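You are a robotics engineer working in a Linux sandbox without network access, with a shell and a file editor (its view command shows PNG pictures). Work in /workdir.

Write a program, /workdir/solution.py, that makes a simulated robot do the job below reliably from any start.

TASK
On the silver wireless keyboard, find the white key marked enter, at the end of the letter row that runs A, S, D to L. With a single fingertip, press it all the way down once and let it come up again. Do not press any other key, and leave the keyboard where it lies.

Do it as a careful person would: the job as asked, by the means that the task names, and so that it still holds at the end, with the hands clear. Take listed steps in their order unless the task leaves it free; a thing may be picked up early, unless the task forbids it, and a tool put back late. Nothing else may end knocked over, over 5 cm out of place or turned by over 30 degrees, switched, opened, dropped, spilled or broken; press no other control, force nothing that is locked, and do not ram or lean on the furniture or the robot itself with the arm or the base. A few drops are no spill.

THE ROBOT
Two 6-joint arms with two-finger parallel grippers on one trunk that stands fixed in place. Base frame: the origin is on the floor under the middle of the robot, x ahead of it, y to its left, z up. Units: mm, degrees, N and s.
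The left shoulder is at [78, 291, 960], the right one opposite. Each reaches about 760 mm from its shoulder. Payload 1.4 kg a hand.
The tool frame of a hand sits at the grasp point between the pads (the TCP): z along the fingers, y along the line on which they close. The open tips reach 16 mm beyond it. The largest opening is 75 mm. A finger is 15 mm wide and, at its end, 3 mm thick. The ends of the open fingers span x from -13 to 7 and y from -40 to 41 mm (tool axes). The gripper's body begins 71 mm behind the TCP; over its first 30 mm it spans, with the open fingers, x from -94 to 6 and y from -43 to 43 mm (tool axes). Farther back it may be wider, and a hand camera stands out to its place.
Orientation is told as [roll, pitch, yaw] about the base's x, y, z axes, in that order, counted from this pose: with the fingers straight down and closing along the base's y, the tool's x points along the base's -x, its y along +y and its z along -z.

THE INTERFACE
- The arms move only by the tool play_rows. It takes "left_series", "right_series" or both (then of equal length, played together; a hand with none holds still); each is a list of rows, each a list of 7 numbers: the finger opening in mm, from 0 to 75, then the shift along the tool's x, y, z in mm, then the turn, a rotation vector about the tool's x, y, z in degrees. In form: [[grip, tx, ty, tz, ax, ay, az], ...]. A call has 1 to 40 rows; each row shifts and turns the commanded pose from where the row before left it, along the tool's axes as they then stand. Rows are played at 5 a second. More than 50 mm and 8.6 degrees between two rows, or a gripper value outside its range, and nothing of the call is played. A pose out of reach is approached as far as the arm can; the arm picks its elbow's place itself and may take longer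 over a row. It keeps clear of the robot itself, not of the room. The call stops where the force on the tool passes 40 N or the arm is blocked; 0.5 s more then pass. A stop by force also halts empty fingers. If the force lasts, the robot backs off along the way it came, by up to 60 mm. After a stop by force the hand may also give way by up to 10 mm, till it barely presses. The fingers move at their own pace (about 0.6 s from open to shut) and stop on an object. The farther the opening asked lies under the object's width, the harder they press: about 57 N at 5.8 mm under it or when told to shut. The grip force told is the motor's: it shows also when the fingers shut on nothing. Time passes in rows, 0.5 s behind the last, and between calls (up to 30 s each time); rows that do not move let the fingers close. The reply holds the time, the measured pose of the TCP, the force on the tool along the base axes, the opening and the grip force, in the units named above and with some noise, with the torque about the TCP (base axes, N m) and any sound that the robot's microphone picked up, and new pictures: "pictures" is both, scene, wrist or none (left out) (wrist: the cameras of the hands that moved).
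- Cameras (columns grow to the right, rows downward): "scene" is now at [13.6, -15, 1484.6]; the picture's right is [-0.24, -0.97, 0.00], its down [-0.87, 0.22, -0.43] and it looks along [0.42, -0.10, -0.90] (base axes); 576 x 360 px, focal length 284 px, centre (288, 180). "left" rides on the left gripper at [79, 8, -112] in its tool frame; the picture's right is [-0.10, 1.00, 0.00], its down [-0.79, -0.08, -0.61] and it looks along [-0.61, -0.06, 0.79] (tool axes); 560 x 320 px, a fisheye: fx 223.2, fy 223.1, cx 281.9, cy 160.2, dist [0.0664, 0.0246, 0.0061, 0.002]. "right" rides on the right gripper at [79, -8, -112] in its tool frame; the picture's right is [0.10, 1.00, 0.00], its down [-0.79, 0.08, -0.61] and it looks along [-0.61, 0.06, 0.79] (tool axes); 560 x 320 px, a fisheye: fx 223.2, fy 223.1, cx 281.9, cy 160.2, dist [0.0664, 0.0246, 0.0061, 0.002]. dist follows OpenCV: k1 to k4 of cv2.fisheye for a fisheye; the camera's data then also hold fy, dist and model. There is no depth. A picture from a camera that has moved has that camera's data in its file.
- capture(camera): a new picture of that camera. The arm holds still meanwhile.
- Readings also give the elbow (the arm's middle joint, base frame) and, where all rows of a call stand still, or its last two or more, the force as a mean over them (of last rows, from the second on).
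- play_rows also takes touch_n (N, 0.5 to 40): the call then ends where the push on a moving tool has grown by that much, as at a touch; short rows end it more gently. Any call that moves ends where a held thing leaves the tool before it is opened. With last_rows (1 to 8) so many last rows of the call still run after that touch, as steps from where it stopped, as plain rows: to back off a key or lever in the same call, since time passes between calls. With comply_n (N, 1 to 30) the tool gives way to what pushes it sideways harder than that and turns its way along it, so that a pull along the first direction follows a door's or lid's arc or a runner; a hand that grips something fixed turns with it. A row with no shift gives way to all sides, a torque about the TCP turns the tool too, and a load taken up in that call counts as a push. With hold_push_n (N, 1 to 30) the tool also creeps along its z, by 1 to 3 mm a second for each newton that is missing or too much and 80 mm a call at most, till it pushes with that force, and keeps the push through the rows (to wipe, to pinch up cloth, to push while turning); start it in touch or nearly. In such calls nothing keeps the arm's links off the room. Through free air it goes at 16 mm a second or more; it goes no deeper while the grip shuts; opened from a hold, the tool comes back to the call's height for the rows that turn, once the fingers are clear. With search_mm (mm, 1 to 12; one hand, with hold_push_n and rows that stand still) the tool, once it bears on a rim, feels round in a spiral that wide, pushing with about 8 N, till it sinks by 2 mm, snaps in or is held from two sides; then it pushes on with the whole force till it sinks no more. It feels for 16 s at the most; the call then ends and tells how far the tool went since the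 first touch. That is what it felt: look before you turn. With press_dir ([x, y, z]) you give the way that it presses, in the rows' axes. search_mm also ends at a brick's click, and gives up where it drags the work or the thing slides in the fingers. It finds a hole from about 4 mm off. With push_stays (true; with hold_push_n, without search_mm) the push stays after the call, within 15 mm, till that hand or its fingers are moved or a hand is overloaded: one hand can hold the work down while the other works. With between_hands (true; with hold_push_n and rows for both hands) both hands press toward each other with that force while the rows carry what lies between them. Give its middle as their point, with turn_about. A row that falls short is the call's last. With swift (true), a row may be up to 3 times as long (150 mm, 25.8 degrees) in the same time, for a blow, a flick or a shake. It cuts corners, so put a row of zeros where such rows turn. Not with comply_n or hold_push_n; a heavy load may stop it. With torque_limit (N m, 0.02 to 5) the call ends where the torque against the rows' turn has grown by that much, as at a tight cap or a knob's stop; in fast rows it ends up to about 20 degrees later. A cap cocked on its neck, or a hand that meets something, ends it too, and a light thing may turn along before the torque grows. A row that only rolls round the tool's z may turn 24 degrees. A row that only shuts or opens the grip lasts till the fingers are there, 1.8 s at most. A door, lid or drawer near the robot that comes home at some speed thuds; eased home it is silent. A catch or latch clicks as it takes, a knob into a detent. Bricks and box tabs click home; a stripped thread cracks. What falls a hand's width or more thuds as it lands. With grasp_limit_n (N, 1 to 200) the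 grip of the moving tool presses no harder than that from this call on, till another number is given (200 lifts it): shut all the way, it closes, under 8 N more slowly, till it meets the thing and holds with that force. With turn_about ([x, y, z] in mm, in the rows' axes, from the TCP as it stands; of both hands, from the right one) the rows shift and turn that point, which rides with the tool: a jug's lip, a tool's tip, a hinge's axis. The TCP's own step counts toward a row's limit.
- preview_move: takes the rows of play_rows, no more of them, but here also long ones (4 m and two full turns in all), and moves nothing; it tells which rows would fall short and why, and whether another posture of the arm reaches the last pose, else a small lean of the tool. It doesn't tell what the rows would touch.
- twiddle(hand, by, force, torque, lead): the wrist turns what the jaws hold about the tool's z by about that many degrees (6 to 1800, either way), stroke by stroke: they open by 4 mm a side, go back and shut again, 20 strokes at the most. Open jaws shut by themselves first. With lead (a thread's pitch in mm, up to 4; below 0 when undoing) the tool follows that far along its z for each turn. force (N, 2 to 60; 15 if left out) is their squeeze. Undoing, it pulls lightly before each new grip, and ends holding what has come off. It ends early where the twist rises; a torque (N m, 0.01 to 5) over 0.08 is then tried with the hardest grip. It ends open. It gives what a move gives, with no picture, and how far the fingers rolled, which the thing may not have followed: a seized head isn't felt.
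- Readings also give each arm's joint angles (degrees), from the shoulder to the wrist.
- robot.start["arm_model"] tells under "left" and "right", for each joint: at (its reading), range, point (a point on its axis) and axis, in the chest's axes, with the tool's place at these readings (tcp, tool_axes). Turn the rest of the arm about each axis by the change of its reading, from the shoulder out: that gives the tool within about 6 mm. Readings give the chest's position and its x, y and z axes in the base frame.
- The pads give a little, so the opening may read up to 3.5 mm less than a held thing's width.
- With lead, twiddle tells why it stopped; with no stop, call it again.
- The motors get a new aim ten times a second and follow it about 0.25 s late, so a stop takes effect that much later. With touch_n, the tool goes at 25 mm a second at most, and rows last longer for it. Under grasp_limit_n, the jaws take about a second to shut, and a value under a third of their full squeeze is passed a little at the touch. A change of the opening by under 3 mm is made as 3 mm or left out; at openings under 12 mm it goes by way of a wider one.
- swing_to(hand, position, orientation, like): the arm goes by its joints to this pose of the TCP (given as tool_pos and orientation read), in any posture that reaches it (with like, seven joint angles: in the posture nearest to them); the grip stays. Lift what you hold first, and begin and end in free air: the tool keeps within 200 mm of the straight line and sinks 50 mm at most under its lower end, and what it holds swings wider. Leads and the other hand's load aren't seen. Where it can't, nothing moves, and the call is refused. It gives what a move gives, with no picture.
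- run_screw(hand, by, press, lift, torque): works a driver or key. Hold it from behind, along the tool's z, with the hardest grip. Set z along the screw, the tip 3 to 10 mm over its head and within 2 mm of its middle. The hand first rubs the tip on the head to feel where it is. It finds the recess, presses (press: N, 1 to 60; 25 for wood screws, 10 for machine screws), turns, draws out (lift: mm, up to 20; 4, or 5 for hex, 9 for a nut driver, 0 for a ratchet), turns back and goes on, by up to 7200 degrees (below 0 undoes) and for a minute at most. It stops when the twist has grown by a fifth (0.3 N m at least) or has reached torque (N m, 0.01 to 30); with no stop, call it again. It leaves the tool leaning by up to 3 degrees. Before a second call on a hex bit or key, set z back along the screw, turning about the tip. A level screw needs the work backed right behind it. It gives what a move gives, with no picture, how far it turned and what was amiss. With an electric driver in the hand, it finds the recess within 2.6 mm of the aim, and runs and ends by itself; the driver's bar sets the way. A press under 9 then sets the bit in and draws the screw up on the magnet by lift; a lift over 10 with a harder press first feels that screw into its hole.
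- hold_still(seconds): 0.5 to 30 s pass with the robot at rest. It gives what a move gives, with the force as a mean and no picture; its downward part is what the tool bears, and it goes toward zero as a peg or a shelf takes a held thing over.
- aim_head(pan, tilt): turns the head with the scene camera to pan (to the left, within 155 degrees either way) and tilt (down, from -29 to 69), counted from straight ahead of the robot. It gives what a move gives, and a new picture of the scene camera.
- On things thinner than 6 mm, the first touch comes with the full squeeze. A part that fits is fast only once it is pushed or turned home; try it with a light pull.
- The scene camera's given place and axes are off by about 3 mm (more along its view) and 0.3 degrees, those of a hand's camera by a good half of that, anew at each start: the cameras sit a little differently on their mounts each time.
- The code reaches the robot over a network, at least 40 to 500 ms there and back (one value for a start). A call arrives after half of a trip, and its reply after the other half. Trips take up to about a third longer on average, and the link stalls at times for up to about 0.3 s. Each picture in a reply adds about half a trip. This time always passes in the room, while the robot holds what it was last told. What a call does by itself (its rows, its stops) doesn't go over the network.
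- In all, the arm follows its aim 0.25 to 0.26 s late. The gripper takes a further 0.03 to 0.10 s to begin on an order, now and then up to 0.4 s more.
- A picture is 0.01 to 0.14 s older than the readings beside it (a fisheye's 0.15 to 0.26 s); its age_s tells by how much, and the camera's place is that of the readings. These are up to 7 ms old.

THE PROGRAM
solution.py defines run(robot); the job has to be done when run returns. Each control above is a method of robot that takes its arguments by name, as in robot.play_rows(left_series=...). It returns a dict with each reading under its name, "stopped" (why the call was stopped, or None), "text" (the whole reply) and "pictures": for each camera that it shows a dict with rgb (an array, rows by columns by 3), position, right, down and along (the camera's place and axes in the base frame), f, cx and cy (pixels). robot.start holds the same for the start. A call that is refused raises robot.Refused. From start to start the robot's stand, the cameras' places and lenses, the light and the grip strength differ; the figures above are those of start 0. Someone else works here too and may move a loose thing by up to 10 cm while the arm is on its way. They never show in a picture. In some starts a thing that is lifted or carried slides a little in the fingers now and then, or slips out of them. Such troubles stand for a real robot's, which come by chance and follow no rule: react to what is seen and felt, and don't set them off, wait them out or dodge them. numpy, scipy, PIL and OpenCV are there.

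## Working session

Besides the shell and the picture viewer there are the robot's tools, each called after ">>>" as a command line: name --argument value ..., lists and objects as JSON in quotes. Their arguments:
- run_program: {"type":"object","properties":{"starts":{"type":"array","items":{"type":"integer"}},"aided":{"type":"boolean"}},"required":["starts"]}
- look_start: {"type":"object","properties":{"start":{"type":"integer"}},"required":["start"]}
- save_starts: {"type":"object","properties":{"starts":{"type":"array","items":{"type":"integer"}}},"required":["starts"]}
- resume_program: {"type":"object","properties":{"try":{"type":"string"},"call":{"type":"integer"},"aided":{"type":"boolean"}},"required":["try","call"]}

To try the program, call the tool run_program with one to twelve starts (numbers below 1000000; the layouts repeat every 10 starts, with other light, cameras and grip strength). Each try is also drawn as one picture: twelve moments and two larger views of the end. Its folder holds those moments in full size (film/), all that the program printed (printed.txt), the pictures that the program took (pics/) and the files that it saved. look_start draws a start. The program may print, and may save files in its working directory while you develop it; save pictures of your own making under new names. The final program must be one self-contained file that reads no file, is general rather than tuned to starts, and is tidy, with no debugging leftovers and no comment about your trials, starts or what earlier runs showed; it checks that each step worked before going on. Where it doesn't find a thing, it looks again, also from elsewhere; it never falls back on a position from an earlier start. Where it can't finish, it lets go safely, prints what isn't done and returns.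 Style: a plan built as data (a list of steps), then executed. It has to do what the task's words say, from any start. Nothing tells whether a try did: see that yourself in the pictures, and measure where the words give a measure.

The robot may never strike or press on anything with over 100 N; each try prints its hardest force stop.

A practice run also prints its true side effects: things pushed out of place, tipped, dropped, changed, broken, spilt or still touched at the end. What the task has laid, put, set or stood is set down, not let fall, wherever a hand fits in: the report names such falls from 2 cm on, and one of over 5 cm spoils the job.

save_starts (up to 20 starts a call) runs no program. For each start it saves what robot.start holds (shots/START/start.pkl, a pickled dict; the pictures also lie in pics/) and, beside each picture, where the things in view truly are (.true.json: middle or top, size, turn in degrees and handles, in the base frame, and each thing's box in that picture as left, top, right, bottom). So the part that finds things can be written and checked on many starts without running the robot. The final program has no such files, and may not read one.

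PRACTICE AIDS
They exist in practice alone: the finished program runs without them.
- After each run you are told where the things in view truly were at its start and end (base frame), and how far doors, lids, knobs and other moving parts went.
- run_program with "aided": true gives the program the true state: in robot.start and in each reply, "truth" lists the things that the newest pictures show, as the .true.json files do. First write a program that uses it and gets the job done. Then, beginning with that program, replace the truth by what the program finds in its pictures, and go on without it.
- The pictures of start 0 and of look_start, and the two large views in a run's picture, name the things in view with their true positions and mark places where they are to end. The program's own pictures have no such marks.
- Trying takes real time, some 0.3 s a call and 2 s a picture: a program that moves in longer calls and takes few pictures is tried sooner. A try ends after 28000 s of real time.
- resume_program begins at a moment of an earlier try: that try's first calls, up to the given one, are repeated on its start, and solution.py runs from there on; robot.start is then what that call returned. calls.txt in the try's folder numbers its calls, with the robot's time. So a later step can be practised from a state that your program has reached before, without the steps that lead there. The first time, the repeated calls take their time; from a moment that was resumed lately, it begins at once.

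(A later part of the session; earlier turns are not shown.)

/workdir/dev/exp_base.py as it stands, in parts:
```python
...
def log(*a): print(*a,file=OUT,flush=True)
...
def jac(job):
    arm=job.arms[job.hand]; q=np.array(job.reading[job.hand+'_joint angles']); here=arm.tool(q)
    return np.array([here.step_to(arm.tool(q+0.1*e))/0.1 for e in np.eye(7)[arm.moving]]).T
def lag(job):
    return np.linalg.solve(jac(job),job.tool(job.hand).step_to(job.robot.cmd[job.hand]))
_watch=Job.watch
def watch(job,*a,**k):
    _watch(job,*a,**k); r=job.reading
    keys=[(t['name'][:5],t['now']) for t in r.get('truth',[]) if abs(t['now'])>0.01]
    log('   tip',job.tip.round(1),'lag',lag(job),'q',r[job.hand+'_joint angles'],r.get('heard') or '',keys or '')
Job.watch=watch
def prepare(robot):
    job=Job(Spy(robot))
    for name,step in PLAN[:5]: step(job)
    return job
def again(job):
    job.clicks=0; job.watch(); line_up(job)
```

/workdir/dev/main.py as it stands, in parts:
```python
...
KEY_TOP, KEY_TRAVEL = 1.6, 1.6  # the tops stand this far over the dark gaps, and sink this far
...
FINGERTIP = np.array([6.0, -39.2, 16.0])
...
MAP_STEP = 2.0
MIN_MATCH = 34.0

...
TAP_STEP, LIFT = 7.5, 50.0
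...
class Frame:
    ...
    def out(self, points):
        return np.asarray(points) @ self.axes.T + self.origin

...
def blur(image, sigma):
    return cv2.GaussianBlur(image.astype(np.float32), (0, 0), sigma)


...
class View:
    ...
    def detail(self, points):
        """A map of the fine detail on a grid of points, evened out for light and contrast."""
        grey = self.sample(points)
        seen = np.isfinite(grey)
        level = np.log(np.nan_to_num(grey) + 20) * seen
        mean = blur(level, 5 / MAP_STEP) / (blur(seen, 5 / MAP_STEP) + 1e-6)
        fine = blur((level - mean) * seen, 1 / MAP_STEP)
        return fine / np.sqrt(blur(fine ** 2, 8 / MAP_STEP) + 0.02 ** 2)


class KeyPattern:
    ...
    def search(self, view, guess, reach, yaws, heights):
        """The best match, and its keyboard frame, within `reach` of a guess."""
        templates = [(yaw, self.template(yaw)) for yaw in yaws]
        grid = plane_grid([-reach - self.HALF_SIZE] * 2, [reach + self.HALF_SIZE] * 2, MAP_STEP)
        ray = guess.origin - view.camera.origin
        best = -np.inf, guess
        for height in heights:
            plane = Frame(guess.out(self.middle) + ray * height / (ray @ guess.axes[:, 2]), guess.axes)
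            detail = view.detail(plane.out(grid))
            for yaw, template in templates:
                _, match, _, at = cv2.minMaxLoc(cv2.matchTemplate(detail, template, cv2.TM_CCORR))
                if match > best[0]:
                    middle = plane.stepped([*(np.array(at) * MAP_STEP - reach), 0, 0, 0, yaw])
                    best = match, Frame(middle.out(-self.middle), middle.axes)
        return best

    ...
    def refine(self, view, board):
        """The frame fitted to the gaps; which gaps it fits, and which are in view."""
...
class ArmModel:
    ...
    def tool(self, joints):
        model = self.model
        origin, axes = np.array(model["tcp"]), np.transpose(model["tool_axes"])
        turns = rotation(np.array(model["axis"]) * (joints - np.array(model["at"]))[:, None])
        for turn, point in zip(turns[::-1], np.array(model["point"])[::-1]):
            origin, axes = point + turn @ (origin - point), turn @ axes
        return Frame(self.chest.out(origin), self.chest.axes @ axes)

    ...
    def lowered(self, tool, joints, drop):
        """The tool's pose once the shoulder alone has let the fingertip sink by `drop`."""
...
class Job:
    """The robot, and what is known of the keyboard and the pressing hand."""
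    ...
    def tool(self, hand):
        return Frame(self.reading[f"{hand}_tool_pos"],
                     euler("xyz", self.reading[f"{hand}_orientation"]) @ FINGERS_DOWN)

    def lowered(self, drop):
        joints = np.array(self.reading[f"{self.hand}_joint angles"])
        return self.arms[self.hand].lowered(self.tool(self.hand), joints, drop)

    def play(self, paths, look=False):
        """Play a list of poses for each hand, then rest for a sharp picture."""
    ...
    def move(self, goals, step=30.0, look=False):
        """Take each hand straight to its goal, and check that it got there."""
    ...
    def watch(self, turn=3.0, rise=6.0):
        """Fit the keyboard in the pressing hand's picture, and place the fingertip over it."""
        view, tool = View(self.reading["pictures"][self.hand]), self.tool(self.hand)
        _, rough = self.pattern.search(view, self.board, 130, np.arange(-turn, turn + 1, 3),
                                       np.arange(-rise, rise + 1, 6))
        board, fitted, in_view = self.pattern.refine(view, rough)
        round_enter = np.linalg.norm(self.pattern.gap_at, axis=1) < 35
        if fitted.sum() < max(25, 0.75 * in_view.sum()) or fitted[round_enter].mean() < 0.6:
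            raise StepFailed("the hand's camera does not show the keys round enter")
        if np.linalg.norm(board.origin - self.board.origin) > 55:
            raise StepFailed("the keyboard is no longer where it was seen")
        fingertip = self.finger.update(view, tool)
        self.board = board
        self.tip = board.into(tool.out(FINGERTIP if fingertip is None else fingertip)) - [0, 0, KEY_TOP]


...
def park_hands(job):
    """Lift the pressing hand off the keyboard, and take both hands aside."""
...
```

```bash
cd /workdir; cp dev/main.py dev/main_v1.py; python - <<'EOF'
s=open('dev/main.py').read()
s=s.replace('''        """A map of the fine detail on a grid of points, evened out for light and contrast."""''','''        """The fine detail on a grid of points, evened out for light; and where they are in view."""''')
s=s.replace('''        return fine / np.sqrt(blur(fine ** 2, 8 / MAP_STEP) + 0.02 ** 2)''','''        return fine / np.sqrt(blur(fine ** 2, 8 / MAP_STEP) + 0.02 ** 2), seen.astype(np.float32)''')
s=s.replace('''            detail = view.detail(plane.out(grid))
            for yaw, template in templates:
                _, match, _, at = cv2.minMaxLoc(cv2.matchTemplate(detail, template, cv2.TM_CCORR))
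''','''            detail, seen = view.detail(plane.out(grid))
            for yaw, template in templates:
                agreement = cv2.matchTemplate(detail, template, cv2.TM_CCORR)
                share_in_view = cv2.matchTemplate(seen, template ** 2, cv2.TM_CCORR)
                _, match, _, at = cv2.minMaxLoc(agreement - CHANCE_MATCH * share_in_view)
''')
s=s.replace('MIN_MATCH = 34.0','CHANCE_MATCH, MIN_MATCH = 30.0, 12.0  # what clutter scores at best, and the lead needed over it')
s=s.replace('''        _, rough = self.pattern.search(view, self.board, 130, np.arange(-turn, turn + 1, 3),
                                       np.arange(-rise, rise + 1, 6))
        board, fitted, in_view = self.pattern.refine(view, rough)
''','''        board = self.board
        for yaws, heights in ((np.arange(-turn, turn + 1, 3), np.arange(-rise, rise + 1, 6)), ([0], [0])):
            _, board = self.pattern.search(view, board, 130, yaws, heights)
            board, fitted, in_view = self.pattern.refine(view, board)
''')
s=s.replace("max(25, 0.75 * in_view.sum()) or fitted[round_enter].mean() < 0.6","max(25, 0.85 * in_view.sum()) or fitted[round_enter].mean() < 0.7")
open('dev/main.py','w').write(s)
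s=open('dev/exp_base.py').read()
s=s.replace('''_watch=Job.watch''','''def torq(job):
    r=job.reading; T=job.tool(job.hand); J=jac(job)
    W=np.r_[np.array(r[job.hand+'_wrist_force'])@T.axes/1000, np.array(r[job.hand+'_wrist_torque'])@T.axes*np.pi/180]
    return -(J.T@W)*180/np.pi
def tipjac(job):
    arm=job.arms[job.hand]; q=np.array(job.reading[job.hand+'_joint angles'])
    return np.array([(arm.tool(q+0.1*e).out(FINGERTIP)-arm.tool(q).out(FINGERTIP))/0.1 for e in np.eye(7)[arm.moving]])
_watch=Job.watch''')
s=s.replace("'lag',lag(job),","'lag',lag(job),'tau',torq(job),")
open('dev/exp_base.py','w').write(s)
EOF
cat > dev/e5.py <<'EOF'
def run(robot):
    job=prepare(robot)
    log('tipjac',tipjac(job).T)
    for step in (7.5,7.5,3,7.5,3):
        depth=job.tip[2]+KEY_TRAVEL+15
        log('TAP step',step)
        down=np.linspace(0,depth,round(depth/step)+1)
        job.play({job.hand:[job.lowered(d) for d in down]},look=True); c1=job.clicks
        job.watch()
        job.play({job.hand:[job.lowered(d) for d in np.linspace(0,-LIFT-15,4)]},look=True); c2=job.clicks-c1
        log('RESULT',step,c1,c2); print(step,c1,c2)
        again(job)
    park_hands(job)
EOF
cat dev/main.py dev/exp_base.py dev/e5.py > solution.py; python -c "import ast;ast.parse(open('solution.py').read())"
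```

```text
(no output)
```

>>> run_program --starts '[102,103]' --aided true

```text
start 102: the program ran to its end; ended at 64 s after 32 calls; force stops 0; side effects: none; picture: runs/008_start102/film.png
truly, at the start (base frame, mm): enter key middle [527.0, -15.0, 749.0], slid to -0.0 (shut 0.0, open 2.0); space key middle [489.0, 100.0, 746.0], slid to -0.0 (shut 0.0, open 2.0); alt key middle [489.0, 193.0, 746.0], slid to -0.0 (shut 0.0, open 2.0); letter v key middle [508.0, 124.0, 748.0], slid to -0.0 (shut 0.0, open 2.0); letter c key middle [508.0, 144.0, 748.0], slid to -0.0 (shut 0.0, open 2.0); letter b key middle [508.0, 105.0, 748.0], slid to -0.0 (shut 0.0, open 2.0); letter x key middle [508.0, 163.0, 748.0], slid to -0.0 (shut 0.0, open 2.0); letter n key middle [508.0, 85.0, 748.0], slid to -0.0 (shut 0.0, open 2.0); control key middle [489.0, 222.0, 746.0], slid to -0.0 (shut 0.0, open 2.0); letter z key middle [508.0, 183.0, 748.0], slid to -0.0 (shut 0.0, open 2.0); letter m key middle [508.0, 66.0, 748.0], slid to -0.0 (shut 0.0, open 2.0); comma key middle [508.0, 46.0, 748.0], slid to -0.0 (shut 0.0, open 2.0); letter f key middle [527.0, 134.0, 749.0], slid to -0.0 (shut 0.0, open 2.0); letter g key middle [527.0, 115.0, 749.0], slid to -0.0 (shut 0.0, open 2.0); shift key middle [508.0, 214.0, 748.0], slid to -0.0 (shut 0.0, open 2.0); letter d key middle [527.0, 154.0, 749.0], slid to -0.0 (shut 0.0, open 2.0)
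truly, at the end (base frame, mm): enter key middle [527.0, -14.0, 749.0], slid to -0.0 (shut 0.0, open 2.0); control key middle [490.0, 222.0, 746.0], slid to -0.0 (shut 0.0, open 2.0); alt key middle [490.0, 193.0, 746.0], slid to -0.0 (shut 0.0, open 2.0); shift key middle [508.0, 215.0, 748.0], slid to -0.0 (shut 0.0, open 2.0); caps key middle [527.0, 220.0, 749.0], slid to -0.0 (shut 0.0, open 2.0); letter z key middle [508.0, 183.0, 748.0], slid to -0.0 (shut 0.0, open 2.0); letter a key middle [527.0, 193.0, 749.0], slid to -0.0 (shut 0.0, open 2.0); letter x key middle [508.0, 164.0, 748.0], slid to -0.0 (shut 0.0, open 2.0); tab key middle [546.0, 222.0, 750.0], slid to -0.0 (shut 0.0, open 2.0); letter s key middle [527.0, 173.0, 749.0], slid to -0.0 (shut 0.0, open 2.0); letter c key middle [508.0, 144.0, 748.0], slid to -0.0 (shut 0.0, open 2.0); letter q key middle [546.0, 198.0, 750.0], slid to -0.0 (shut 0.0, open 2.0); number one key middle [564.0, 227.0, 752.0], slid to -0.0 (shut 0.0, open 2.0); letter d key middle [527.0, 154.0, 749.0], slid to -0.0 (shut 0.0, open 2.0); letter w key middle [546.0, 178.0, 750.0], slid to -0.0 (shut 0.0, open 2.0); letter v key middle [508.0, 125.0, 748.0], slid to -0.0 (shut 0.0, open 2.0)
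truly, parts that move: enter key slides from 0 (shut) to 2 (open) mm: -0 at the start, -0 to 1.6 on the way, -0 at the end; space key slides from 0 (shut) to 2 (open) mm: -0 at the start, -0 to -0 on the way, -0 at the end; alt key slides from 0 (shut) to 2 (open) mm: -0 at the start, -0 to -0 on the way, -0 at the end; letter v key slides from 0 (shut) to 2 (open) mm: -0 at the start, -0 to -0 on the way, -0 at the end; letter c key slides from 0 (shut) to 2 (open) mm: -0 at the start, -0 to -0 on the way, -0 at the end; letter b key slides from 0 (shut) to 2 (open) mm: -0 at the start, -0 to -0 on the way, -0 at the end; letter x key slides from 0 (shut) to 2 (open) mm: -0 at the start, -0 to -0 on the way, -0 at the end; letter n key slides from 0 (shut) to 2 (open) mm: -0 at the start, -0 to -0 on the way, -0 at the end
enter key seen at [522.  -8. 750.]
pressing with the right hand, leaning 35 degrees
7.5 2 0
7.5 2 0
3 1 0
7.5 1 0
3 1 0

start 103: the program ran to its end; ended at 78 s after 42 calls; force stops 0; side effects: none; picture: runs/008_start103/film.png
truly, at the start (base frame, mm): enter key middle [627.0, -15.0, 749.0], slid to -0.0 (shut 0.0, open 2.0); space key middle [589.0, 100.0, 746.0], slid to -0.0 (shut 0.0, open 2.0); back arrow key middle [589.0, 12.0, 746.0], slid to -0.0 (shut 0.0, open 2.0); alt key middle [589.0, 193.0, 746.0], slid to -0.0 (shut 0.0, open 2.0); letter v key middle [608.0, 124.0, 748.0], slid to -0.0 (shut 0.0, open 2.0); up arrow key middle [608.0, -20.0, 748.0], slid to -0.0 (shut 0.0, open 2.0); control key middle [589.0, 222.0, 746.0], slid to -0.0 (shut 0.0, open 2.0); shift key middle [608.0, 214.0, 748.0], slid to -0.0 (shut 0.0, open 2.0); close bracket key middle [645.0, -22.0, 750.0], slid to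 -0.0 (shut 0.0, open 2.0)
truly, at the end (base frame, mm): enter key middle [627.0, -15.0, 749.0], slid to -0.0 (shut 0.0, open 2.0); control key middle [590.0, 222.0, 746.0], slid to -0.0 (shut 0.0, open 2.0); alt key middle [590.0, 193.0, 746.0], slid to -0.0 (shut 0.0, open 2.0); shift key middle [608.0, 214.0, 748.0], slid to -0.0 (shut 0.0, open 2.0); caps key middle [627.0, 219.0, 749.0], slid to -0.0 (shut 0.0, open 2.0); tab key middle [645.0, 222.0, 750.0], slid to -0.0 (shut 0.0, open 2.0); space key middle [590.0, 100.0, 746.0], slid to -0.0 (shut 0.0, open 2.0); letter v key middle [608.0, 124.0, 748.0], slid to -0.0 (shut 0.0, open 2.0)
truly, parts that move: enter key slides from 0 (shut) to 2 (open) mm: -0 at the start, -0 to 1.6 on the way, -0 at the end; space key slides from 0 (shut) to 2 (open) mm: -0 at the start, -0 to -0 on the way, -0 at the end; back arrow key slides from 0 (shut) to 2 (open) mm: -0 at the start, -0 to -0 on the way, -0 at the end; alt key slides from 0 (shut) to 2 (open) mm: -0 at the start, -0 to -0 on the way, -0 at the end; letter v key slides from 0 (shut) to 2 (open) mm: -0 at the start, -0 to -0 on the way, -0 at the end; up arrow key slides from 0 (shut) to 2 (open) mm: -0 at the start, -0 to -0 on the way, -0 at the end; control key slides from 0 (shut) to 2 (open) mm: -0 at the start, -0 to -0 on the way, -0 at the end; shift key slides from 0 (shut) to 2 (open) mm: -0 at the start, -0 to -0 on the way, -0 at the end
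enter key seen at [619.  -4. 764.]
pressing with the right hand, leaning 40 degrees
7.5 1 0
7.5 1 0
3 1 0
7.5 1 0
3 1 0
```

```bash
cd /workdir; cat runs/008_start102/exp.txt; echo; cat runs/008_start103/exp.txt
```

```text
   tip [-10.5  18.6  95.5] lag [ 0.11  0.69  0.42 -0.73  0.63  0.24] tau [ 0.49  0.72  0.61  0.26 -0.15 -0.01] q [29.7, 38.6, 0.0, 86.9, 15.6, 100.9, 106.5]  
   tip [-9.7 18.3 44.3] lag [-0.29  0.9  -0.05 -0.15 -0.15 -0.32] tau [-0.39  1.36  1.04  0.47  0.15 -0.04] q [29.4, 43.7, 0.0, 91.0, 6.1, 101.2, 106.5]  
   tip [-2.6 12.1 26.2] lag [-0.23  0.95 -0.04  0.05 -0.24 -0.49] tau [-0.86  0.87  0.89  0.46  0.27 -0.08] q [29.0, 45.2, 0.0, 92.1, 5.2, 101.2, 106.5]  
   tip [ 1.1  6.7 12.7] lag [-0.11  0.79 -0.07  0.05 -0.1  -0.16] tau [-0.19  0.37  0.14  0.03  0.03  0.03] q [29.0, 46.5, 0.0, 92.3, 5.3, 101.1, 106.2]  
tipjac [[-5.04 -2.92 -5.69 -3.48  1.81  0.57]
 [ 8.26 -1.62 -3.16 -1.93 -2.79  0.78]
 [ 0.   -9.31 -5.97 -2.37 -0.32  0.54]]
TAP step 7.5
   tip [ 4.1  0.4 -2.4] lag [-0.02  2.1   0.11 -0.11  0.13 -0.07] tau [-0.18  1.45 -0.62 -0.7   0.1   0.12] q [29.0, 48.3, 0.0, 92.3, 5.3, 100.9, 106.1] click, click [('enter', 1.6)]
RESULT 7.5 2 0
   tip [-1.7 13.8 33.7] lag [-0.02 -0.43 -0.24  0.09  0.14 -0.06] tau [-0.14 -0.35  0.74  0.51  0.02 -0.07] q [29.0, 44.0, 0.0, 92.6, 5.1, 101.0, 106.1]  
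   tip [-1.5 13.3 31.8] lag [ 0.07  1.03 -0.47  0.17  0.2   0.16] tau [ 0.75 -0.09 -1.01 -0.62 -0.17  0.06] q [29.2, 44.3, 0.0, 92.5, 5.2, 101.0, 106.1]  
   tip [-1.6  7.4 14.3] lag [ 0.07  0.49 -0.2   0.07  0.22  0.32] tau [-0.13 -0.11 -1.29 -0.78  0.08  0.15] q [29.4, 46.5, 0.0, 91.9, 5.5, 101.2, 106.1]  
TAP step 7.5
   tip [ 1.2  1.6 -2.2] lag [-0.    1.66  0.22 -0.13  0.03  0.01] tau [ 0.52  1.96  0.44 -0.09 -0.09  0.06] q [29.5, 48.6, 0.0, 91.5, 5.8, 101.3, 106.4] click, click [('enter', 1.6)]
RESULT 7.5 2 0
   tip [-5.1 15.1 35.4] lag [ 0.09 -0.75 -0.12  0.12  0.13  0.09] tau [ 0.19 -0.07  0.77  0.48 -0.1  -0.06] q [29.4, 44.1, 0.0, 91.9, 5.5, 101.3, 106.4]  
   tip [-5.2 14.3 34.5] lag [-0.03  0.66 -0.06  0.2   0.    0.04] tau [ 0.79  1.06  1.3   0.64 -0.18 -0.07] q [29.5, 44.2, 0.0, 92.2, 5.2, 101.4, 106.4]  
   tip [-2.   8.4 20. ] lag [ 0.01  0.79 -0.11  0.28 -0.01  0.01] tau [-0.21  0.31 -0.55 -0.38  0.08  0.05] q [29.4, 45.6, 0.0, 92.6, 5.0, 101.3, 106.4]  
   tip [-0.1  3.9 11.7] lag [-0.04  0.68  0.06 -0.56 -0.02 -0.01] tau [-0.23  0.11 -0.94 -0.6   0.11  0.13] q [29.5, 46.4, 0.0, 92.4, 5.8, 101.3, 106.4]  
TAP step 3
   tip [ 1.7  0.1 -2.6] lag [-0.02  1.79  0.36 -0.15  0.02 -0.01] tau [-0.08  1.75 -0.37 -0.55  0.07  0.15] q [29.4, 48.4, 0.0, 92.1, 5.4, 101.3, 106.4] click [('enter', 1.6)]
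RESULT 3 1 0
   tip [-4.4 13.2 33.6] lag [-0.01 -0.83  0.16 -0.11 -0.03  0.09] tau [-0.23 -0.82  0.1   0.2   0.06 -0.02] q [29.4, 44.2, 0.0, 92.1, 5.5, 101.3, 106.4]  
   tip [-4.5 13.  33.4] lag [-0.09  0.75 -0.04 -0.01 -0.11 -0.07] tau [-0.37  0.5  -0.17 -0.17  0.16  0.04] q [29.5, 44.3, 0.0, 92.1, 5.5, 101.4, 106.4]  
   tip [-1.3  7.  17.8] lag [-0.06  0.77 -0.27  0.11 -0.09 -0.01] tau [-0.49  0.77  0.03 -0.07  0.19  0.  ] q [29.4, 45.9, 0.0, 92.4, 5.3, 101.3, 106.4]  
   tip [-1.   5.6 14.4] lag [-0.04  0.95 -0.57  0.21 -0.1  -0.1 ] tau [-0.18  0.38 -0.63 -0.44  0.07  0.07] q [29.3, 46.3, 0.0, 92.4, 5.3, 101.3, 106.4]  
TAP step 7.5
   tip [ 2.  -0.8 -2.2] lag [-0.1   2.11 -0.21  0.14 -0.1  -0.03] tau [-0.13  1.81 -0.8  -0.86  0.13  0.14] q [29.4, 48.4, 0.0, 92.1, 5.5, 101.3, 106.4] click [('enter', 1.6)]
RESULT 7.5 1 0
   tip [-4.4 12.7 32.6] lag [-0.14 -0.65 -0.41  0.31 -0.17 -0.09] tau [-0.22 -0.23  0.91  0.57  0.05 -0.03] q [29.4, 44.3, 0.0, 92.2, 5.3, 101.3, 106.4]  
   tip [-3.8 11.5 31.6] lag [-0.2   0.69 -0.44  0.03 -0.21 -0.12] tau [ 0.31 -0.09 -1.44 -0.87 -0.07  0.14] q [29.4, 44.6, 0.0, 92.2, 5.5, 101.4, 106.4]  
   tip [-1.1  7.  16. ] lag [-0.06  0.77 -0.88  0.54 -0.12 -0.12] tau [-0.43  0.61 -0.53 -0.42  0.15  0.07] q [29.3, 46.2, 0.0, 92.1, 5.4, 101.3, 106.4]  
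TAP step 3
   tip [ 1.6  0.9 -2.4] lag [-0.21  1.8  -0.17  0.06 -0.22 -0.21] tau [ 0.04  2.33  0.09 -0.33  0.06  0.03] q [29.4, 48.6, 0.0, 91.5, 5.8, 101.3, 106.4] click [('enter', 1.6)]
RESULT 3 1 0
   tip [-5.5 14.3 34.8] lag [-0.19 -0.83  0.06 -0.37 -0.17 -0.16] tau [-0.29 -0.58 -0.14 -0.    0.07  0.05] q [29.3, 44.3, 0.0, 91.4, 6.1, 101.3, 106.4]  
   tip [-5.5 14.5 34.9] lag [-0.18  0.66  0.07 -0.09 -0.18 -0.27] tau [-0.49  0.24 -0.76 -0.5   0.18  0.08] q [29.3, 44.5, 0.0, 91.5, 5.9, 101.3, 106.4]  
   tip [-3.   9.4 20.3] lag [-0.28  0.61  0.21  0.07 -0.24 -0.31] tau [-0.16  0.56  0.69  0.31  0.07 -0.05] q [29.2, 45.9, 0.0, 91.8, 5.4, 101.2, 106.3]  
   tip [-0.   6.2 13.4] lag [-0.17  0.62 -0.05  0.26 -0.18 -0.33] tau [-0.18  0.69 -0.08 -0.15  0.05  0.01] q [29.1, 46.4, 0.0, 92.5, 4.9, 101.2, 106.3]  

   tip [-3.9  6.5 91.9] lag [ 0.26  1.17 -0.86  0.43  0.71  0.23] tau [ 0.09  0.85  0.6   0.24  0.03 -0.05] q [25.4, 54.3, 0.0, 58.2, 24.5, 99.8, 102.0]  
   tip [-6.6  9.2 38.7] lag [-0.1   1.29 -1.95  0.5   0.28  0.02] tau [ 0.11 -0.07 -1.35 -1.17  0.06  0.15] q [25.2, 60.5, 0.0, 58.3, 19.0, 99.8, 101.8]  
   tip [-4.5 11.8 27. ] lag [-0.24  1.19 -1.2   0.86  0.01 -0.04] tau [-0.71  0.44 -0.44 -0.51  0.22  0.05] q [24.9, 62.7, 0.0, 56.5, 19.2, 99.7, 101.5]  
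   tip [-1.7  8.1 19.8] lag [-0.22  0.96 -0.15  0.17 -0.03  0.03] tau [-0.35  0.37 -0.31 -0.36  0.15  0.06] q [24.8, 62.9, 0.0, 57.4, 18.8, 99.7, 101.3]  
   tip [-0.8  5.6 14.5] lag [-0.23  0.93 -0.03  0.1  -0.01  0.01] tau [-0.34  0.51 -0.18 -0.29  0.1   0.01] q [24.8, 63.1, 0.0, 57.9, 18.6, 99.6, 101.4]  
tipjac [[ -5.14  -2.77  -4.66  -3.47   1.65   0.53]
 [ 10.03  -1.28  -2.15  -1.6   -2.88   0.79]
 [  0.   -10.91  -6.8   -2.59  -0.34   0.58]]
TAP step 7.5
   tip [ 3.6 -0.6 -3.9] lag [-0.23  1.99 -0.23  0.24 -0.1  -0.06] tau [ 0.35  1.75 -0.32 -0.81  0.07  0.14] q [24.8, 64.9, 0.0, 58.2, 18.4, 99.7, 101.4] click [('enter', 1.6)]
RESULT 7.5 1 0
   tip [ 0.1  8.5 22.8] lag [-0.03 -1.12  0.03 -0.2   0.19  0.23] tau [-0.31 -1.04  0.01  0.31  0.01 -0.05] q [24.6, 62.2, 0.0, 57.8, 18.9, 99.5, 101.2]  
   tip [ 1.1  7.6 20. ] lag [ 0.08 -0.1  -0.83  0.46  0.11  0.18] tau [-0.13 -1.13 -0.45 -0.05 -0.05  0.02] q [24.6, 62.1, 0.0, 58.2, 18.5, 99.7, 101.3]  
   tip [ 0.1  8.8 22.5] lag [ 0.11  0.5  -1.15  0.62  0.2   0.28] tau [ 0.03 -0.74 -2.65 -2.03  0.1   0.34] q [24.8, 62.2, 0.0, 58.1, 18.6, 99.8, 101.4]  
   tip [-0.4 10.7 23.8] lag [ 0.15  1.01 -0.74  0.61  0.11  0.41] tau [ 0.13  0.02 -1.07 -0.93  0.01  0.15] q [25.0, 62.5, 0.0, 57.5, 18.7, 99.9, 101.4]  
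   tip [-1.6  7.3 17.9] lag [ 0.17  0.92 -0.26  0.38  0.29  0.54] tau [ 0.37 -0.09 -0.97 -0.82 -0.    0.18] q [25.2, 63.0, 0.0, 57.7, 18.6, 99.9, 101.5]  
   tip [-0.2  4.2 12.1] lag [ 0.16  0.95 -0.57  0.4   0.21  0.2 ] tau [ 0.24  0.34 -0.77 -0.75 -0.02  0.2 ] q [25.2, 63.1, 0.0, 58.5, 18.3, 100.0, 101.8]  
TAP step 7.5
   tip [ 2.  -0.9 -4. ] lag [0.22 1.59 0.11 0.08 0.19 0.29] tau [-0.35  0.9  -0.95 -1.11  0.14  0.23] q [25.2, 65.0, 0.0, 58.1, 18.5, 100.0, 101.8] click [('enter', 1.6)]
RESULT 7.5 1 0
   tip [-2.4  8.2 25.3] lag [ 0.16 -1.22  0.28 -0.41  0.2   0.19] tau [-0.14 -0.48  0.26  0.37 -0.   -0.  ] q [25.2, 61.9, 0.0, 57.7, 19.1, 100.1, 101.8]  
   tip [-3.2  9.3 24.8] lag [ 0.08 -0.09 -0.45  0.18  0.01  0.12] tau [-0.07 -0.56 -0.83 -0.52  0.02  0.09] q [25.2, 62.0, 0.0, 58.0, 18.8, 100.1, 101.8]  
   tip [-2.7  7.9 24.3] lag [0.04 0.56 0.   0.05 0.06 0.02] tau [ 0.78  0.79  0.83  0.47 -0.24 -0.1 ] q [25.1, 62.1, 0.0, 58.1, 18.6, 100.0, 101.8]  
   tip [-1.4  5.9 17.8] lag [ 0.02  0.85  0.06 -0.2   0.06 -0.  ] tau [ 0.01 -0.43 -1.82 -1.44  0.05  0.26] q [25.1, 62.8, 0.0, 57.9, 19.0, 100.0, 101.8]  
   tip [-1.7  6.4 16.2] lag [-0.06  1.01 -0.06  0.2  -0.01 -0.05] tau [-0.06  0.77  0.2  -0.07  0.02  0.01] q [25.1, 63.1, 0.0, 57.8, 18.7, 100.0, 101.8]  
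TAP step 3
   tip [ 1.  -0.3 -4. ] lag [ 0.01  1.75  0.37  0.1   0.06 -0.  ] tau [-0.75  2.11  0.04 -0.66  0.27  0.14] q [25.0, 65.2, 0.0, 57.7, 18.5, 100.0, 101.7] click [('enter', 1.6)]
RESULT 3 1 0
   tip [-1.7  6.5 22.5] lag [-0.07 -0.73 -0.5  -0.1  -0.02  0.09] tau [-0.01 -0.63  0.06  0.22  0.   -0.03] q [25.1, 62.0, 0.0, 58.0, 19.0, 100.0, 101.7]  
   tip [-2.8  9.1 25.6] lag [-0.1   0.32 -0.92  0.39 -0.12 -0.  ] tau [ 0.25 -0.73 -1.26 -0.88 -0.03  0.14] q [25.0, 62.0, 0.0, 57.8, 18.9, 100.0, 101.7]  
   tip [-3.4  9.4 25.9] lag [-0.2   1.14 -0.64  0.45 -0.13 -0.13] tau [ 0.12  1.33  0.51  0.04  0.02 -0.01] q [25.1, 62.2, 0.0, 57.7, 18.7, 100.0, 101.7]  
   tip [-1.6  5.1 12.4] lag [-0.2   0.57 -0.09  0.19 -0.09 -0.02] tau [-0.73 -0.71 -2.12 -1.6   0.26  0.25] q [24.9, 63.6, 0.0, 57.6, 18.7, 99.9, 101.6]  
TAP step 7.5
   tip [ 0.5  0.5 -3.9] lag [-0.11  1.1   1.01 -0.37  0.13  0.04] tau [-0.24  1.28 -0.73 -1.04  0.17  0.16] q [24.9, 65.6, 0.0, 56.7, 19.2, 99.7, 101.4] click [('enter', 1.6)]
RESULT 7.5 1 0
   tip [-1.7 10.2 22.5] lag [ 0.12 -2.23  1.66 -1.1   0.25  0.23] tau [ 0.12 -0.89 -0.07  0.18 -0.07 -0.02] q [24.6, 63.0, 0.0, 56.2, 19.8, 99.5, 101.3]  
   tip [-0.8  8.4 21.3] lag [ 0.11 -1.39  0.89 -0.27  0.28  0.34] tau [-0.27  0.18  1.01  0.79  0.01 -0.15] q [24.7, 62.5, 0.0, 57.7, 18.7, 99.6, 101.3]  
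   tip [ 1.1  7.5 18.3] lag [ 0.17 -0.89  0.49  0.03  0.01  0.25] tau [-0.07  0.88  1.69  1.16  0.02 -0.23] q [24.8, 62.5, 0.0, 58.2, 18.4, 99.9, 101.5]  
   tip [ 1.4  5.8 18. ] lag [ 0.18 -0.49  0.42 -0.61  0.12  0.29] tau [ 0.61 -0.5  -0.87 -0.6  -0.12  0.1 ] q [25.0, 62.5, 0.0, 58.2, 19.0, 99.9, 101.5]  
   tip [-0.9  8.3 21.8] lag [0.24 0.36 0.03 0.2  0.25 0.39] tau [-0.29 -0.55 -1.96 -1.54  0.15  0.28] q [25.1, 62.5, 0.0, 57.2, 19.0, 100.0, 101.5]  
   tip [-2.3 10.  22.6] lag [0.3  0.8  0.18 0.27 0.38 0.5 ] tau [ 0.23  0.59 -0.29 -0.42  0.01  0.06] q [25.2, 62.8, 0.0, 57.2, 18.8, 99.9, 101.5]  
   tip [-1.3  4.4 11.3] lag [ 0.16  0.3   0.41  0.09  0.3  -0.02] tau [ 0.69  0.21 -0.8  -0.73 -0.08  0.06] q [25.3, 63.4, 0.0, 58.1, 18.4, 100.0, 102.1]  
TAP step 3
   tip [ 1.1 -2.7 -3.7] lag [ 0.07  1.28  0.7  -0.53  0.03 -0.04] tau [ 0.04  1.63  0.07 -0.48  0.09  0.09] q [25.4, 64.9, 0.0, 58.0, 19.0, 100.1, 102.1] click [('enter', 1.6)]
RESULT 3 1 0
   tip [-3.5  8.5 25.3] lag [ 0.15 -1.84  1.15 -0.67  0.12 -0.02] tau [ 0.56 -1.31 -0.29  0.15 -0.18 -0.01] q [25.3, 62.0, 0.0, 57.7, 19.0, 100.2, 102.1]  
   tip [-3.1  7.3 23.1] lag [-0.06 -0.9   0.62 -0.13 -0.09 -0.12] tau [ 0.4  -0.12  0.63  0.57 -0.12 -0.09] q [25.4, 62.0, 0.0, 58.3, 18.4, 100.3, 102.1]  
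   tip [-3.   6.8 21.2] lag [-0.11 -0.22  0.3   0.15 -0.17 -0.25] tau [ 0.01  0.48  0.99  0.68 -0.03 -0.1 ] q [25.2, 62.1, 0.0, 58.7, 18.0, 100.2, 102.0]  
   tip [-2.8  6.6 20.9] lag [-0.2   0.31  0.23  0.14 -0.34 -0.36] tau [ 0.56  0.64  0.07 -0.12 -0.09 -0.04] q [25.1, 62.1, 0.0, 58.7, 18.0, 100.2, 102.0]  
   tip [-2.4  4.5 15.2] lag [-0.28  0.3   0.26  0.11 -0.15 -0.09] tau [-0.2  -0.54 -1.54 -1.14  0.09  0.22] q [25.1, 62.8, 0.0, 58.5, 18.2, 100.0, 101.7]  
```

```bash
cd /workdir; sed -i "s/'tau',torq(job),//" dev/exp_base.py; cat > dev/e6.py <<'EOF'
def rest(job,n=5):
    for i in range(n):
        r=job.robot.r.hold_still(seconds=0.5)
        log('      rest',r['t'],r[job.hand+'_tool_pos'],r[job.hand+'_orientation'],r[job.hand+'_joint angles'],r[job.hand+'_wrist_force'])
def run(robot):
    job=prepare(robot)
    r=job.reading; log('      rest',r['t'],r[job.hand+'_tool_pos'],r[job.hand+'_orientation'],r[job.hand+'_joint angles'],r[job.hand+'_wrist_force'])
    rest(job)
    res={}
    for k,step in enumerate((1.5,3,5)*6):
        depth=job.tip[2]+KEY_TRAVEL+15
        log('TAP step',step)
        down=np.linspace(0,depth,round(depth/step)+1); up=np.linspace(depth,-30,4)[1:]
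        job.play({job.hand:[job.lowered(d) for d in (*down,depth,*up)]},look=True); c=job.clicks
        if k==0:
            r=job.reading; log('      rest',r['t'],r[job.hand+'_tool_pos'],r[job.hand+'_orientation'],r[job.hand+'_joint angles'],r[job.hand+'_wrist_force'])
            rest(job)
        log('RESULT',step,c); res.setdefault(step,[]).append(c)
        try: again(job)
        except StepFailed as e:
            log('FAILED',e); print(e); job.clicks=0; job.move({job.hand:job.lowered(-50)},look=True); again(job)
    print(res)
    park_hands(job)
EOF
cat dev/main.py dev/exp_base.py dev/e6.py > solution.py
```

```text
(no output)
```

>>> run_program --starts '[102,103,101]' --aided true

```text
start 102: the program ran to its end; ended at 189 s after 90 calls; force stops 0; side effects: none; picture: runs/009_start102/film.png
truly, at the start (base frame, mm): enter key middle [527.0, -15.0, 749.0], slid to -0.0 (shut 0.0, open 2.0); space key middle [489.0, 100.0, 746.0], slid to -0.0 (shut 0.0, open 2.0); alt key middle [489.0, 193.0, 746.0], slid to -0.0 (shut 0.0, open 2.0); letter v key middle [508.0, 124.0, 748.0], slid to -0.0 (shut 0.0, open 2.0); letter c key middle [508.0, 144.0, 748.0], slid to -0.0 (shut 0.0, open 2.0); letter b key middle [508.0, 105.0, 748.0], slid to -0.0 (shut 0.0, open 2.0); letter x key middle [508.0, 163.0, 748.0], slid to -0.0 (shut 0.0, open 2.0); letter n key middle [508.0, 85.0, 748.0], slid to -0.0 (shut 0.0, open 2.0); control key middle [489.0, 222.0, 746.0], slid to -0.0 (shut 0.0, open 2.0); letter z key middle [508.0, 183.0, 748.0], slid to -0.0 (shut 0.0, open 2.0); letter m key middle [508.0, 66.0, 748.0], slid to -0.0 (shut 0.0, open 2.0); comma key middle [508.0, 46.0, 748.0], slid to -0.0 (shut 0.0,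 open 2.0); letter f key middle [527.0, 134.0, 749.0], slid to -0.0 (shut 0.0, open 2.0); letter g key middle [527.0, 115.0, 749.0], slid to -0.0 (shut 0.0, open 2.0); shift key middle [508.0, 214.0, 748.0], slid to -0.0 (shut 0.0, open 2.0); letter d key middle [527.0, 154.0, 749.0], slid to -0.0 (shut 0.0, open 2.0)
truly, at the end (base frame, mm): enter key middle [528.0, -14.0, 749.0], slid to -0.0 (shut 0.0, open 2.0); control key middle [490.0, 222.0, 746.0], slid to -0.0 (shut 0.0, open 2.0); alt key middle [490.0, 193.0, 746.0], slid to -0.0 (shut 0.0, open 2.0); shift key middle [508.0, 215.0, 748.0], slid to -0.0 (shut 0.0, open 2.0); caps key middle [527.0, 220.0, 749.0], slid to -0.0 (shut 0.0, open 2.0); letter z key middle [508.0, 183.0, 748.0], slid to -0.0 (shut 0.0, open 2.0); letter a key middle [527.0, 193.0, 749.0], slid to -0.0 (shut 0.0, open 2.0); letter x key middle [508.0, 164.0, 748.0], slid to -0.0 (shut 0.0, open 2.0); tab key middle [546.0, 222.0, 750.0], slid to -0.0 (shut 0.0, open 2.0); letter s key middle [527.0, 173.0, 749.0], slid to -0.0 (shut 0.0, open 2.0); letter c key middle [509.0, 144.0, 748.0], slid to -0.0 (shut 0.0, open 2.0); letter q key middle [546.0, 198.0, 750.0], slid to -0.0 (shut 0.0, open 2.0); number one key middle [564.0, 227.0, 752.0], slid to -0.0 (shut 0.0, open 2.0); letter d key middle [527.0, 154.0, 749.0], slid to -0.0 (shut 0.0, open 2.0); letter w key middle [546.0, 178.0, 750.0], slid to -0.0 (shut 0.0, open 2.0); number two key middle [564.0, 208.0, 752.0], slid to -0.0 (shut 0.0, open 2.0)
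truly, parts that move: enter key slides from 0 (shut) to 2 (open) mm: -0 at the start, -0 to -0 on the way, -0 at the end; space key slides from 0 (shut) to 2 (open) mm: -0 at the start, -0 to -0 on the way, -0 at the end; alt key slides from 0 (shut) to 2 (open) mm: -0 at the start, -0 to -0 on the way, -0 at the end; letter v key slides from 0 (shut) to 2 (open) mm: -0 at the start, -0 to -0 on the way, -0 at the end; letter c key slides from 0 (shut) to 2 (open) mm: -0 at the start, -0 to -0 on the way, -0 at the end; letter b key slides from 0 (shut) to 2 (open) mm: -0 at the start, -0 to -0 on the way, -0 at the end; letter x key slides from 0 (shut) to 2 (open) mm: -0 at the start, -0 to -0 on the way, -0 at the end; letter n key slides from 0 (shut) to 2 (open) mm: -0 at the start, -0 to -0 on the way, -0 at the end
enter key seen at [521.  -8. 753.]
pressing with the right hand, leaning 35 degrees
{1.5: [1, 1, 1, 1, 1, 1], 3: [1, 1, 1, 1, 1, 1], 5: [1, 1, 1, 1, 1, 1]}

start 103: the program ran to its end; ended at 205 s after 100 calls; force stops 0; side effects: none; picture: runs/009_start103/film.png
truly, at the start (base frame, mm): enter key middle [627.0, -15.0, 749.0], slid to -0.0 (shut 0.0, open 2.0); space key middle [589.0, 100.0, 746.0], slid to -0.0 (shut 0.0, open 2.0); back arrow key middle [589.0, 12.0, 746.0], slid to -0.0 (shut 0.0, open 2.0); alt key middle [589.0, 193.0, 746.0], slid to -0.0 (shut 0.0, open 2.0); letter v key middle [608.0, 124.0, 748.0], slid to -0.0 (shut 0.0, open 2.0); up arrow key middle [608.0, -20.0, 748.0], slid to -0.0 (shut 0.0, open 2.0); control key middle [589.0, 222.0, 746.0], slid to -0.0 (shut 0.0, open 2.0); shift key middle [608.0, 214.0, 748.0], slid to -0.0 (shut 0.0, open 2.0); close bracket key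 middle [645.0, -22.0, 750.0], slid to -0.0 (shut 0.0, open 2.0)
truly, at the end (base frame, mm): enter key middle [627.0, -15.0, 749.0], slid to -0.0 (shut 0.0, open 2.0); control key middle [590.0, 222.0, 746.0], slid to -0.0 (shut 0.0, open 2.0); alt key middle [590.0, 193.0, 746.0], slid to -0.0 (shut 0.0, open 2.0); shift key middle [608.0, 215.0, 748.0], slid to -0.0 (shut 0.0, open 2.0); caps key middle [627.0, 219.0, 749.0], slid to -0.0 (shut 0.0, open 2.0); tab key middle [645.0, 222.0, 750.0], slid to -0.0 (shut 0.0, open 2.0); space key middle [590.0, 100.0, 746.0], slid to -0.0 (shut 0.0, open 2.0); letter v key middle [608.0, 124.0, 748.0], slid to -0.0 (shut 0.0, open 2.0)
truly, parts that move: enter key slides from 0 (shut) to 2 (open) mm: -0 at the start, -0 to -0 on the way, -0 at the end; space key slides from 0 (shut) to 2 (open) mm: -0 at the start, -0 to -0 on the way, -0 at the end; back arrow key slides from 0 (shut) to 2 (open) mm: -0 at the start, -0 to -0 on the way, -0 at the end; alt key slides from 0 (shut) to 2 (open) mm: -0 at the start, -0 to -0 on the way, -0 at the end; letter v key slides from 0 (shut) to 2 (open) mm: -0 at the start, -0 to -0 on the way, -0 at the end; up arrow key slides from 0 (shut) to 2 (open) mm: -0 at the start, -0 to -0 on the way, -0 at the end; control key slides from 0 (shut) to 2 (open) mm: -0 at the start, -0 to -0 on the way, -0 at the end; shift key slides from 0 (shut) to 2 (open) mm: -0 at the start, -0 to -0 on the way, -0 at the end
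enter key seen at [619.  -4. 764.]
pressing with the right hand, leaning 40 degrees
{1.5: [1, 1, 1, 1, 1, 0], 3: [1, 1, 1, 0, 1, 1], 5: [1, 2, 2, 2, 2, 2]}

start 101: the program ran to its end; ended at 218 s after 92 calls; force stops 0; side effects: none; picture: runs/009_start101/film.png
truly, at the start (base frame, mm): enter key middle [527.0, -65.0, 749.0], slid to -0.0 (shut 0.0, open 2.0); space key middle [489.0, 50.0, 746.0], slid to -0.0 (shut 0.0, open 2.0); alt key middle [489.0, 143.0, 746.0], slid to -0.0 (shut 0.0, open 2.0); letter v key middle [508.0, 74.0, 748.0], slid to -0.0 (shut 0.0, open 2.0); letter b key middle [508.0, 55.0, 748.0], slid to -0.0 (shut 0.0, open 2.0); letter c key middle [508.0, 94.0, 748.0], slid to -0.0 (shut 0.0, open 2.0); letter n key middle [508.0, 35.0, 748.0], slid to -0.0 (shut 0.0, open 2.0); letter x key middle [508.0, 113.0, 748.0], slid to -0.0 (shut 0.0, open 2.0); letter m key middle [508.0, 16.0, 748.0], slid to -0.0 (shut 0.0, open 2.0); letter z key middle [508.0, 133.0, 748.0], slid to -0.0 (shut 0.0, open 2.0); control key middle [489.0, 172.0, 746.0], slid to -0.0 (shut 0.0, open 2.0); comma key middle [508.0, -4.0, 748.0], slid to -0.0 (shut 0.0, open 2.0); letter g key middle [527.0, 65.0, 749.0], slid to -0.0 (shut 0.0, open 2.0); letter f key middle [527.0, 84.0, 749.0], slid to -0.0 (shut 0.0, open 2.0); letter h key middle [527.0, 45.0, 749.0], slid to -0.0 (shut 0.0, open 2.0); letter d key middle [527.0, 104.0, 749.0], slid to -0.0 (shut 0.0, open 2.0)
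truly, at the end (base frame, mm): enter key middle [529.0, -64.0, 749.0], slid to -0.0 (shut 0.0, open 2.0); control key middle [490.0, 173.0, 746.0], slid to -0.0 (shut 0.0, open 2.0); shift key middle [509.0, 165.0, 748.0], slid to -0.0 (shut 0.0, open 2.0); alt key middle [490.0, 143.0, 746.0], slid to -0.0 (shut 0.0, open 2.0); caps key middle [527.0, 170.0, 749.0], slid to -0.0 (shut 0.0, open 2.0); letter z key middle [509.0, 134.0, 748.0], slid to -0.0 (shut 0.0, open 2.0); tab key middle [546.0, 173.0, 750.0], slid to -0.0 (shut 0.0, open 2.0); letter a key middle [528.0, 144.0, 749.0], slid to -0.0 (shut 0.0, open 2.0); letter x key middle [509.0, 114.0, 748.0], slid to -0.0 (shut 0.0, open 2.0); letter q key middle [546.0, 149.0, 750.0], slid to -0.0 (shut 0.0, open 2.0); letter s key middle [528.0, 124.0, 749.0], slid to -0.0 (shut 0.0, open 2.0); letter c key middle [509.0, 95.0, 748.0], slid to -0.0 (shut 0.0, open 2.0); number two key middle [565.0, 159.0, 752.0], slid to -0.0 (shut 0.0, open 2.0); up arrow key middle [510.0, -69.0, 748.0], slid to -0.0 (shut 0.0, open 2.0); letter w key middle [546.0, 129.0, 750.0], slid to -0.0 (shut 0.0, open 2.0); letter d key middle [528.0, 105.0, 749.0], slid to -0.0 (shut 0.0, open 2.0)
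truly, parts that move: enter key slides from 0 (shut) to 2 (open) mm: -0 at the start, -0 to -0 on the way, -0 at the end; space key slides from 0 (shut) to 2 (open) mm: -0 at the start, -0 to -0 on the way, -0 at the end; alt key slides from 0 (shut) to 2 (open) mm: -0 at the start, -0 to -0 on the way, -0 at the end; letter v key slides from 0 (shut) to 2 (open) mm: -0 at the start, -0 to -0 on the way, -0 at the end; letter b key slides from 0 (shut) to 2 (open) mm: -0 at the start, -0 to -0 on the way, -0 at the end; letter c key slides from 0 (shut) to 2 (open) mm: -0 at the start, -0 to -0 on the way, -0 at the end; letter n key slides from 0 (shut) to 2 (open) mm: -0 at the start, -0 to -0 on the way, -0 at the end; letter x key slides from 0 (shut) to 2 (open) mm: -0 at the start, -0 to -0 on the way, -0 at the end
enter key seen at [526. -69. 756.]
pressing with the right hand, leaning 35 degrees
{1.5: [1, 1, 1, 1, 1, 1], 3: [1, 1, 1, 1, 1, 1], 5: [1, 1, 1, 1, 1, 1]}
```

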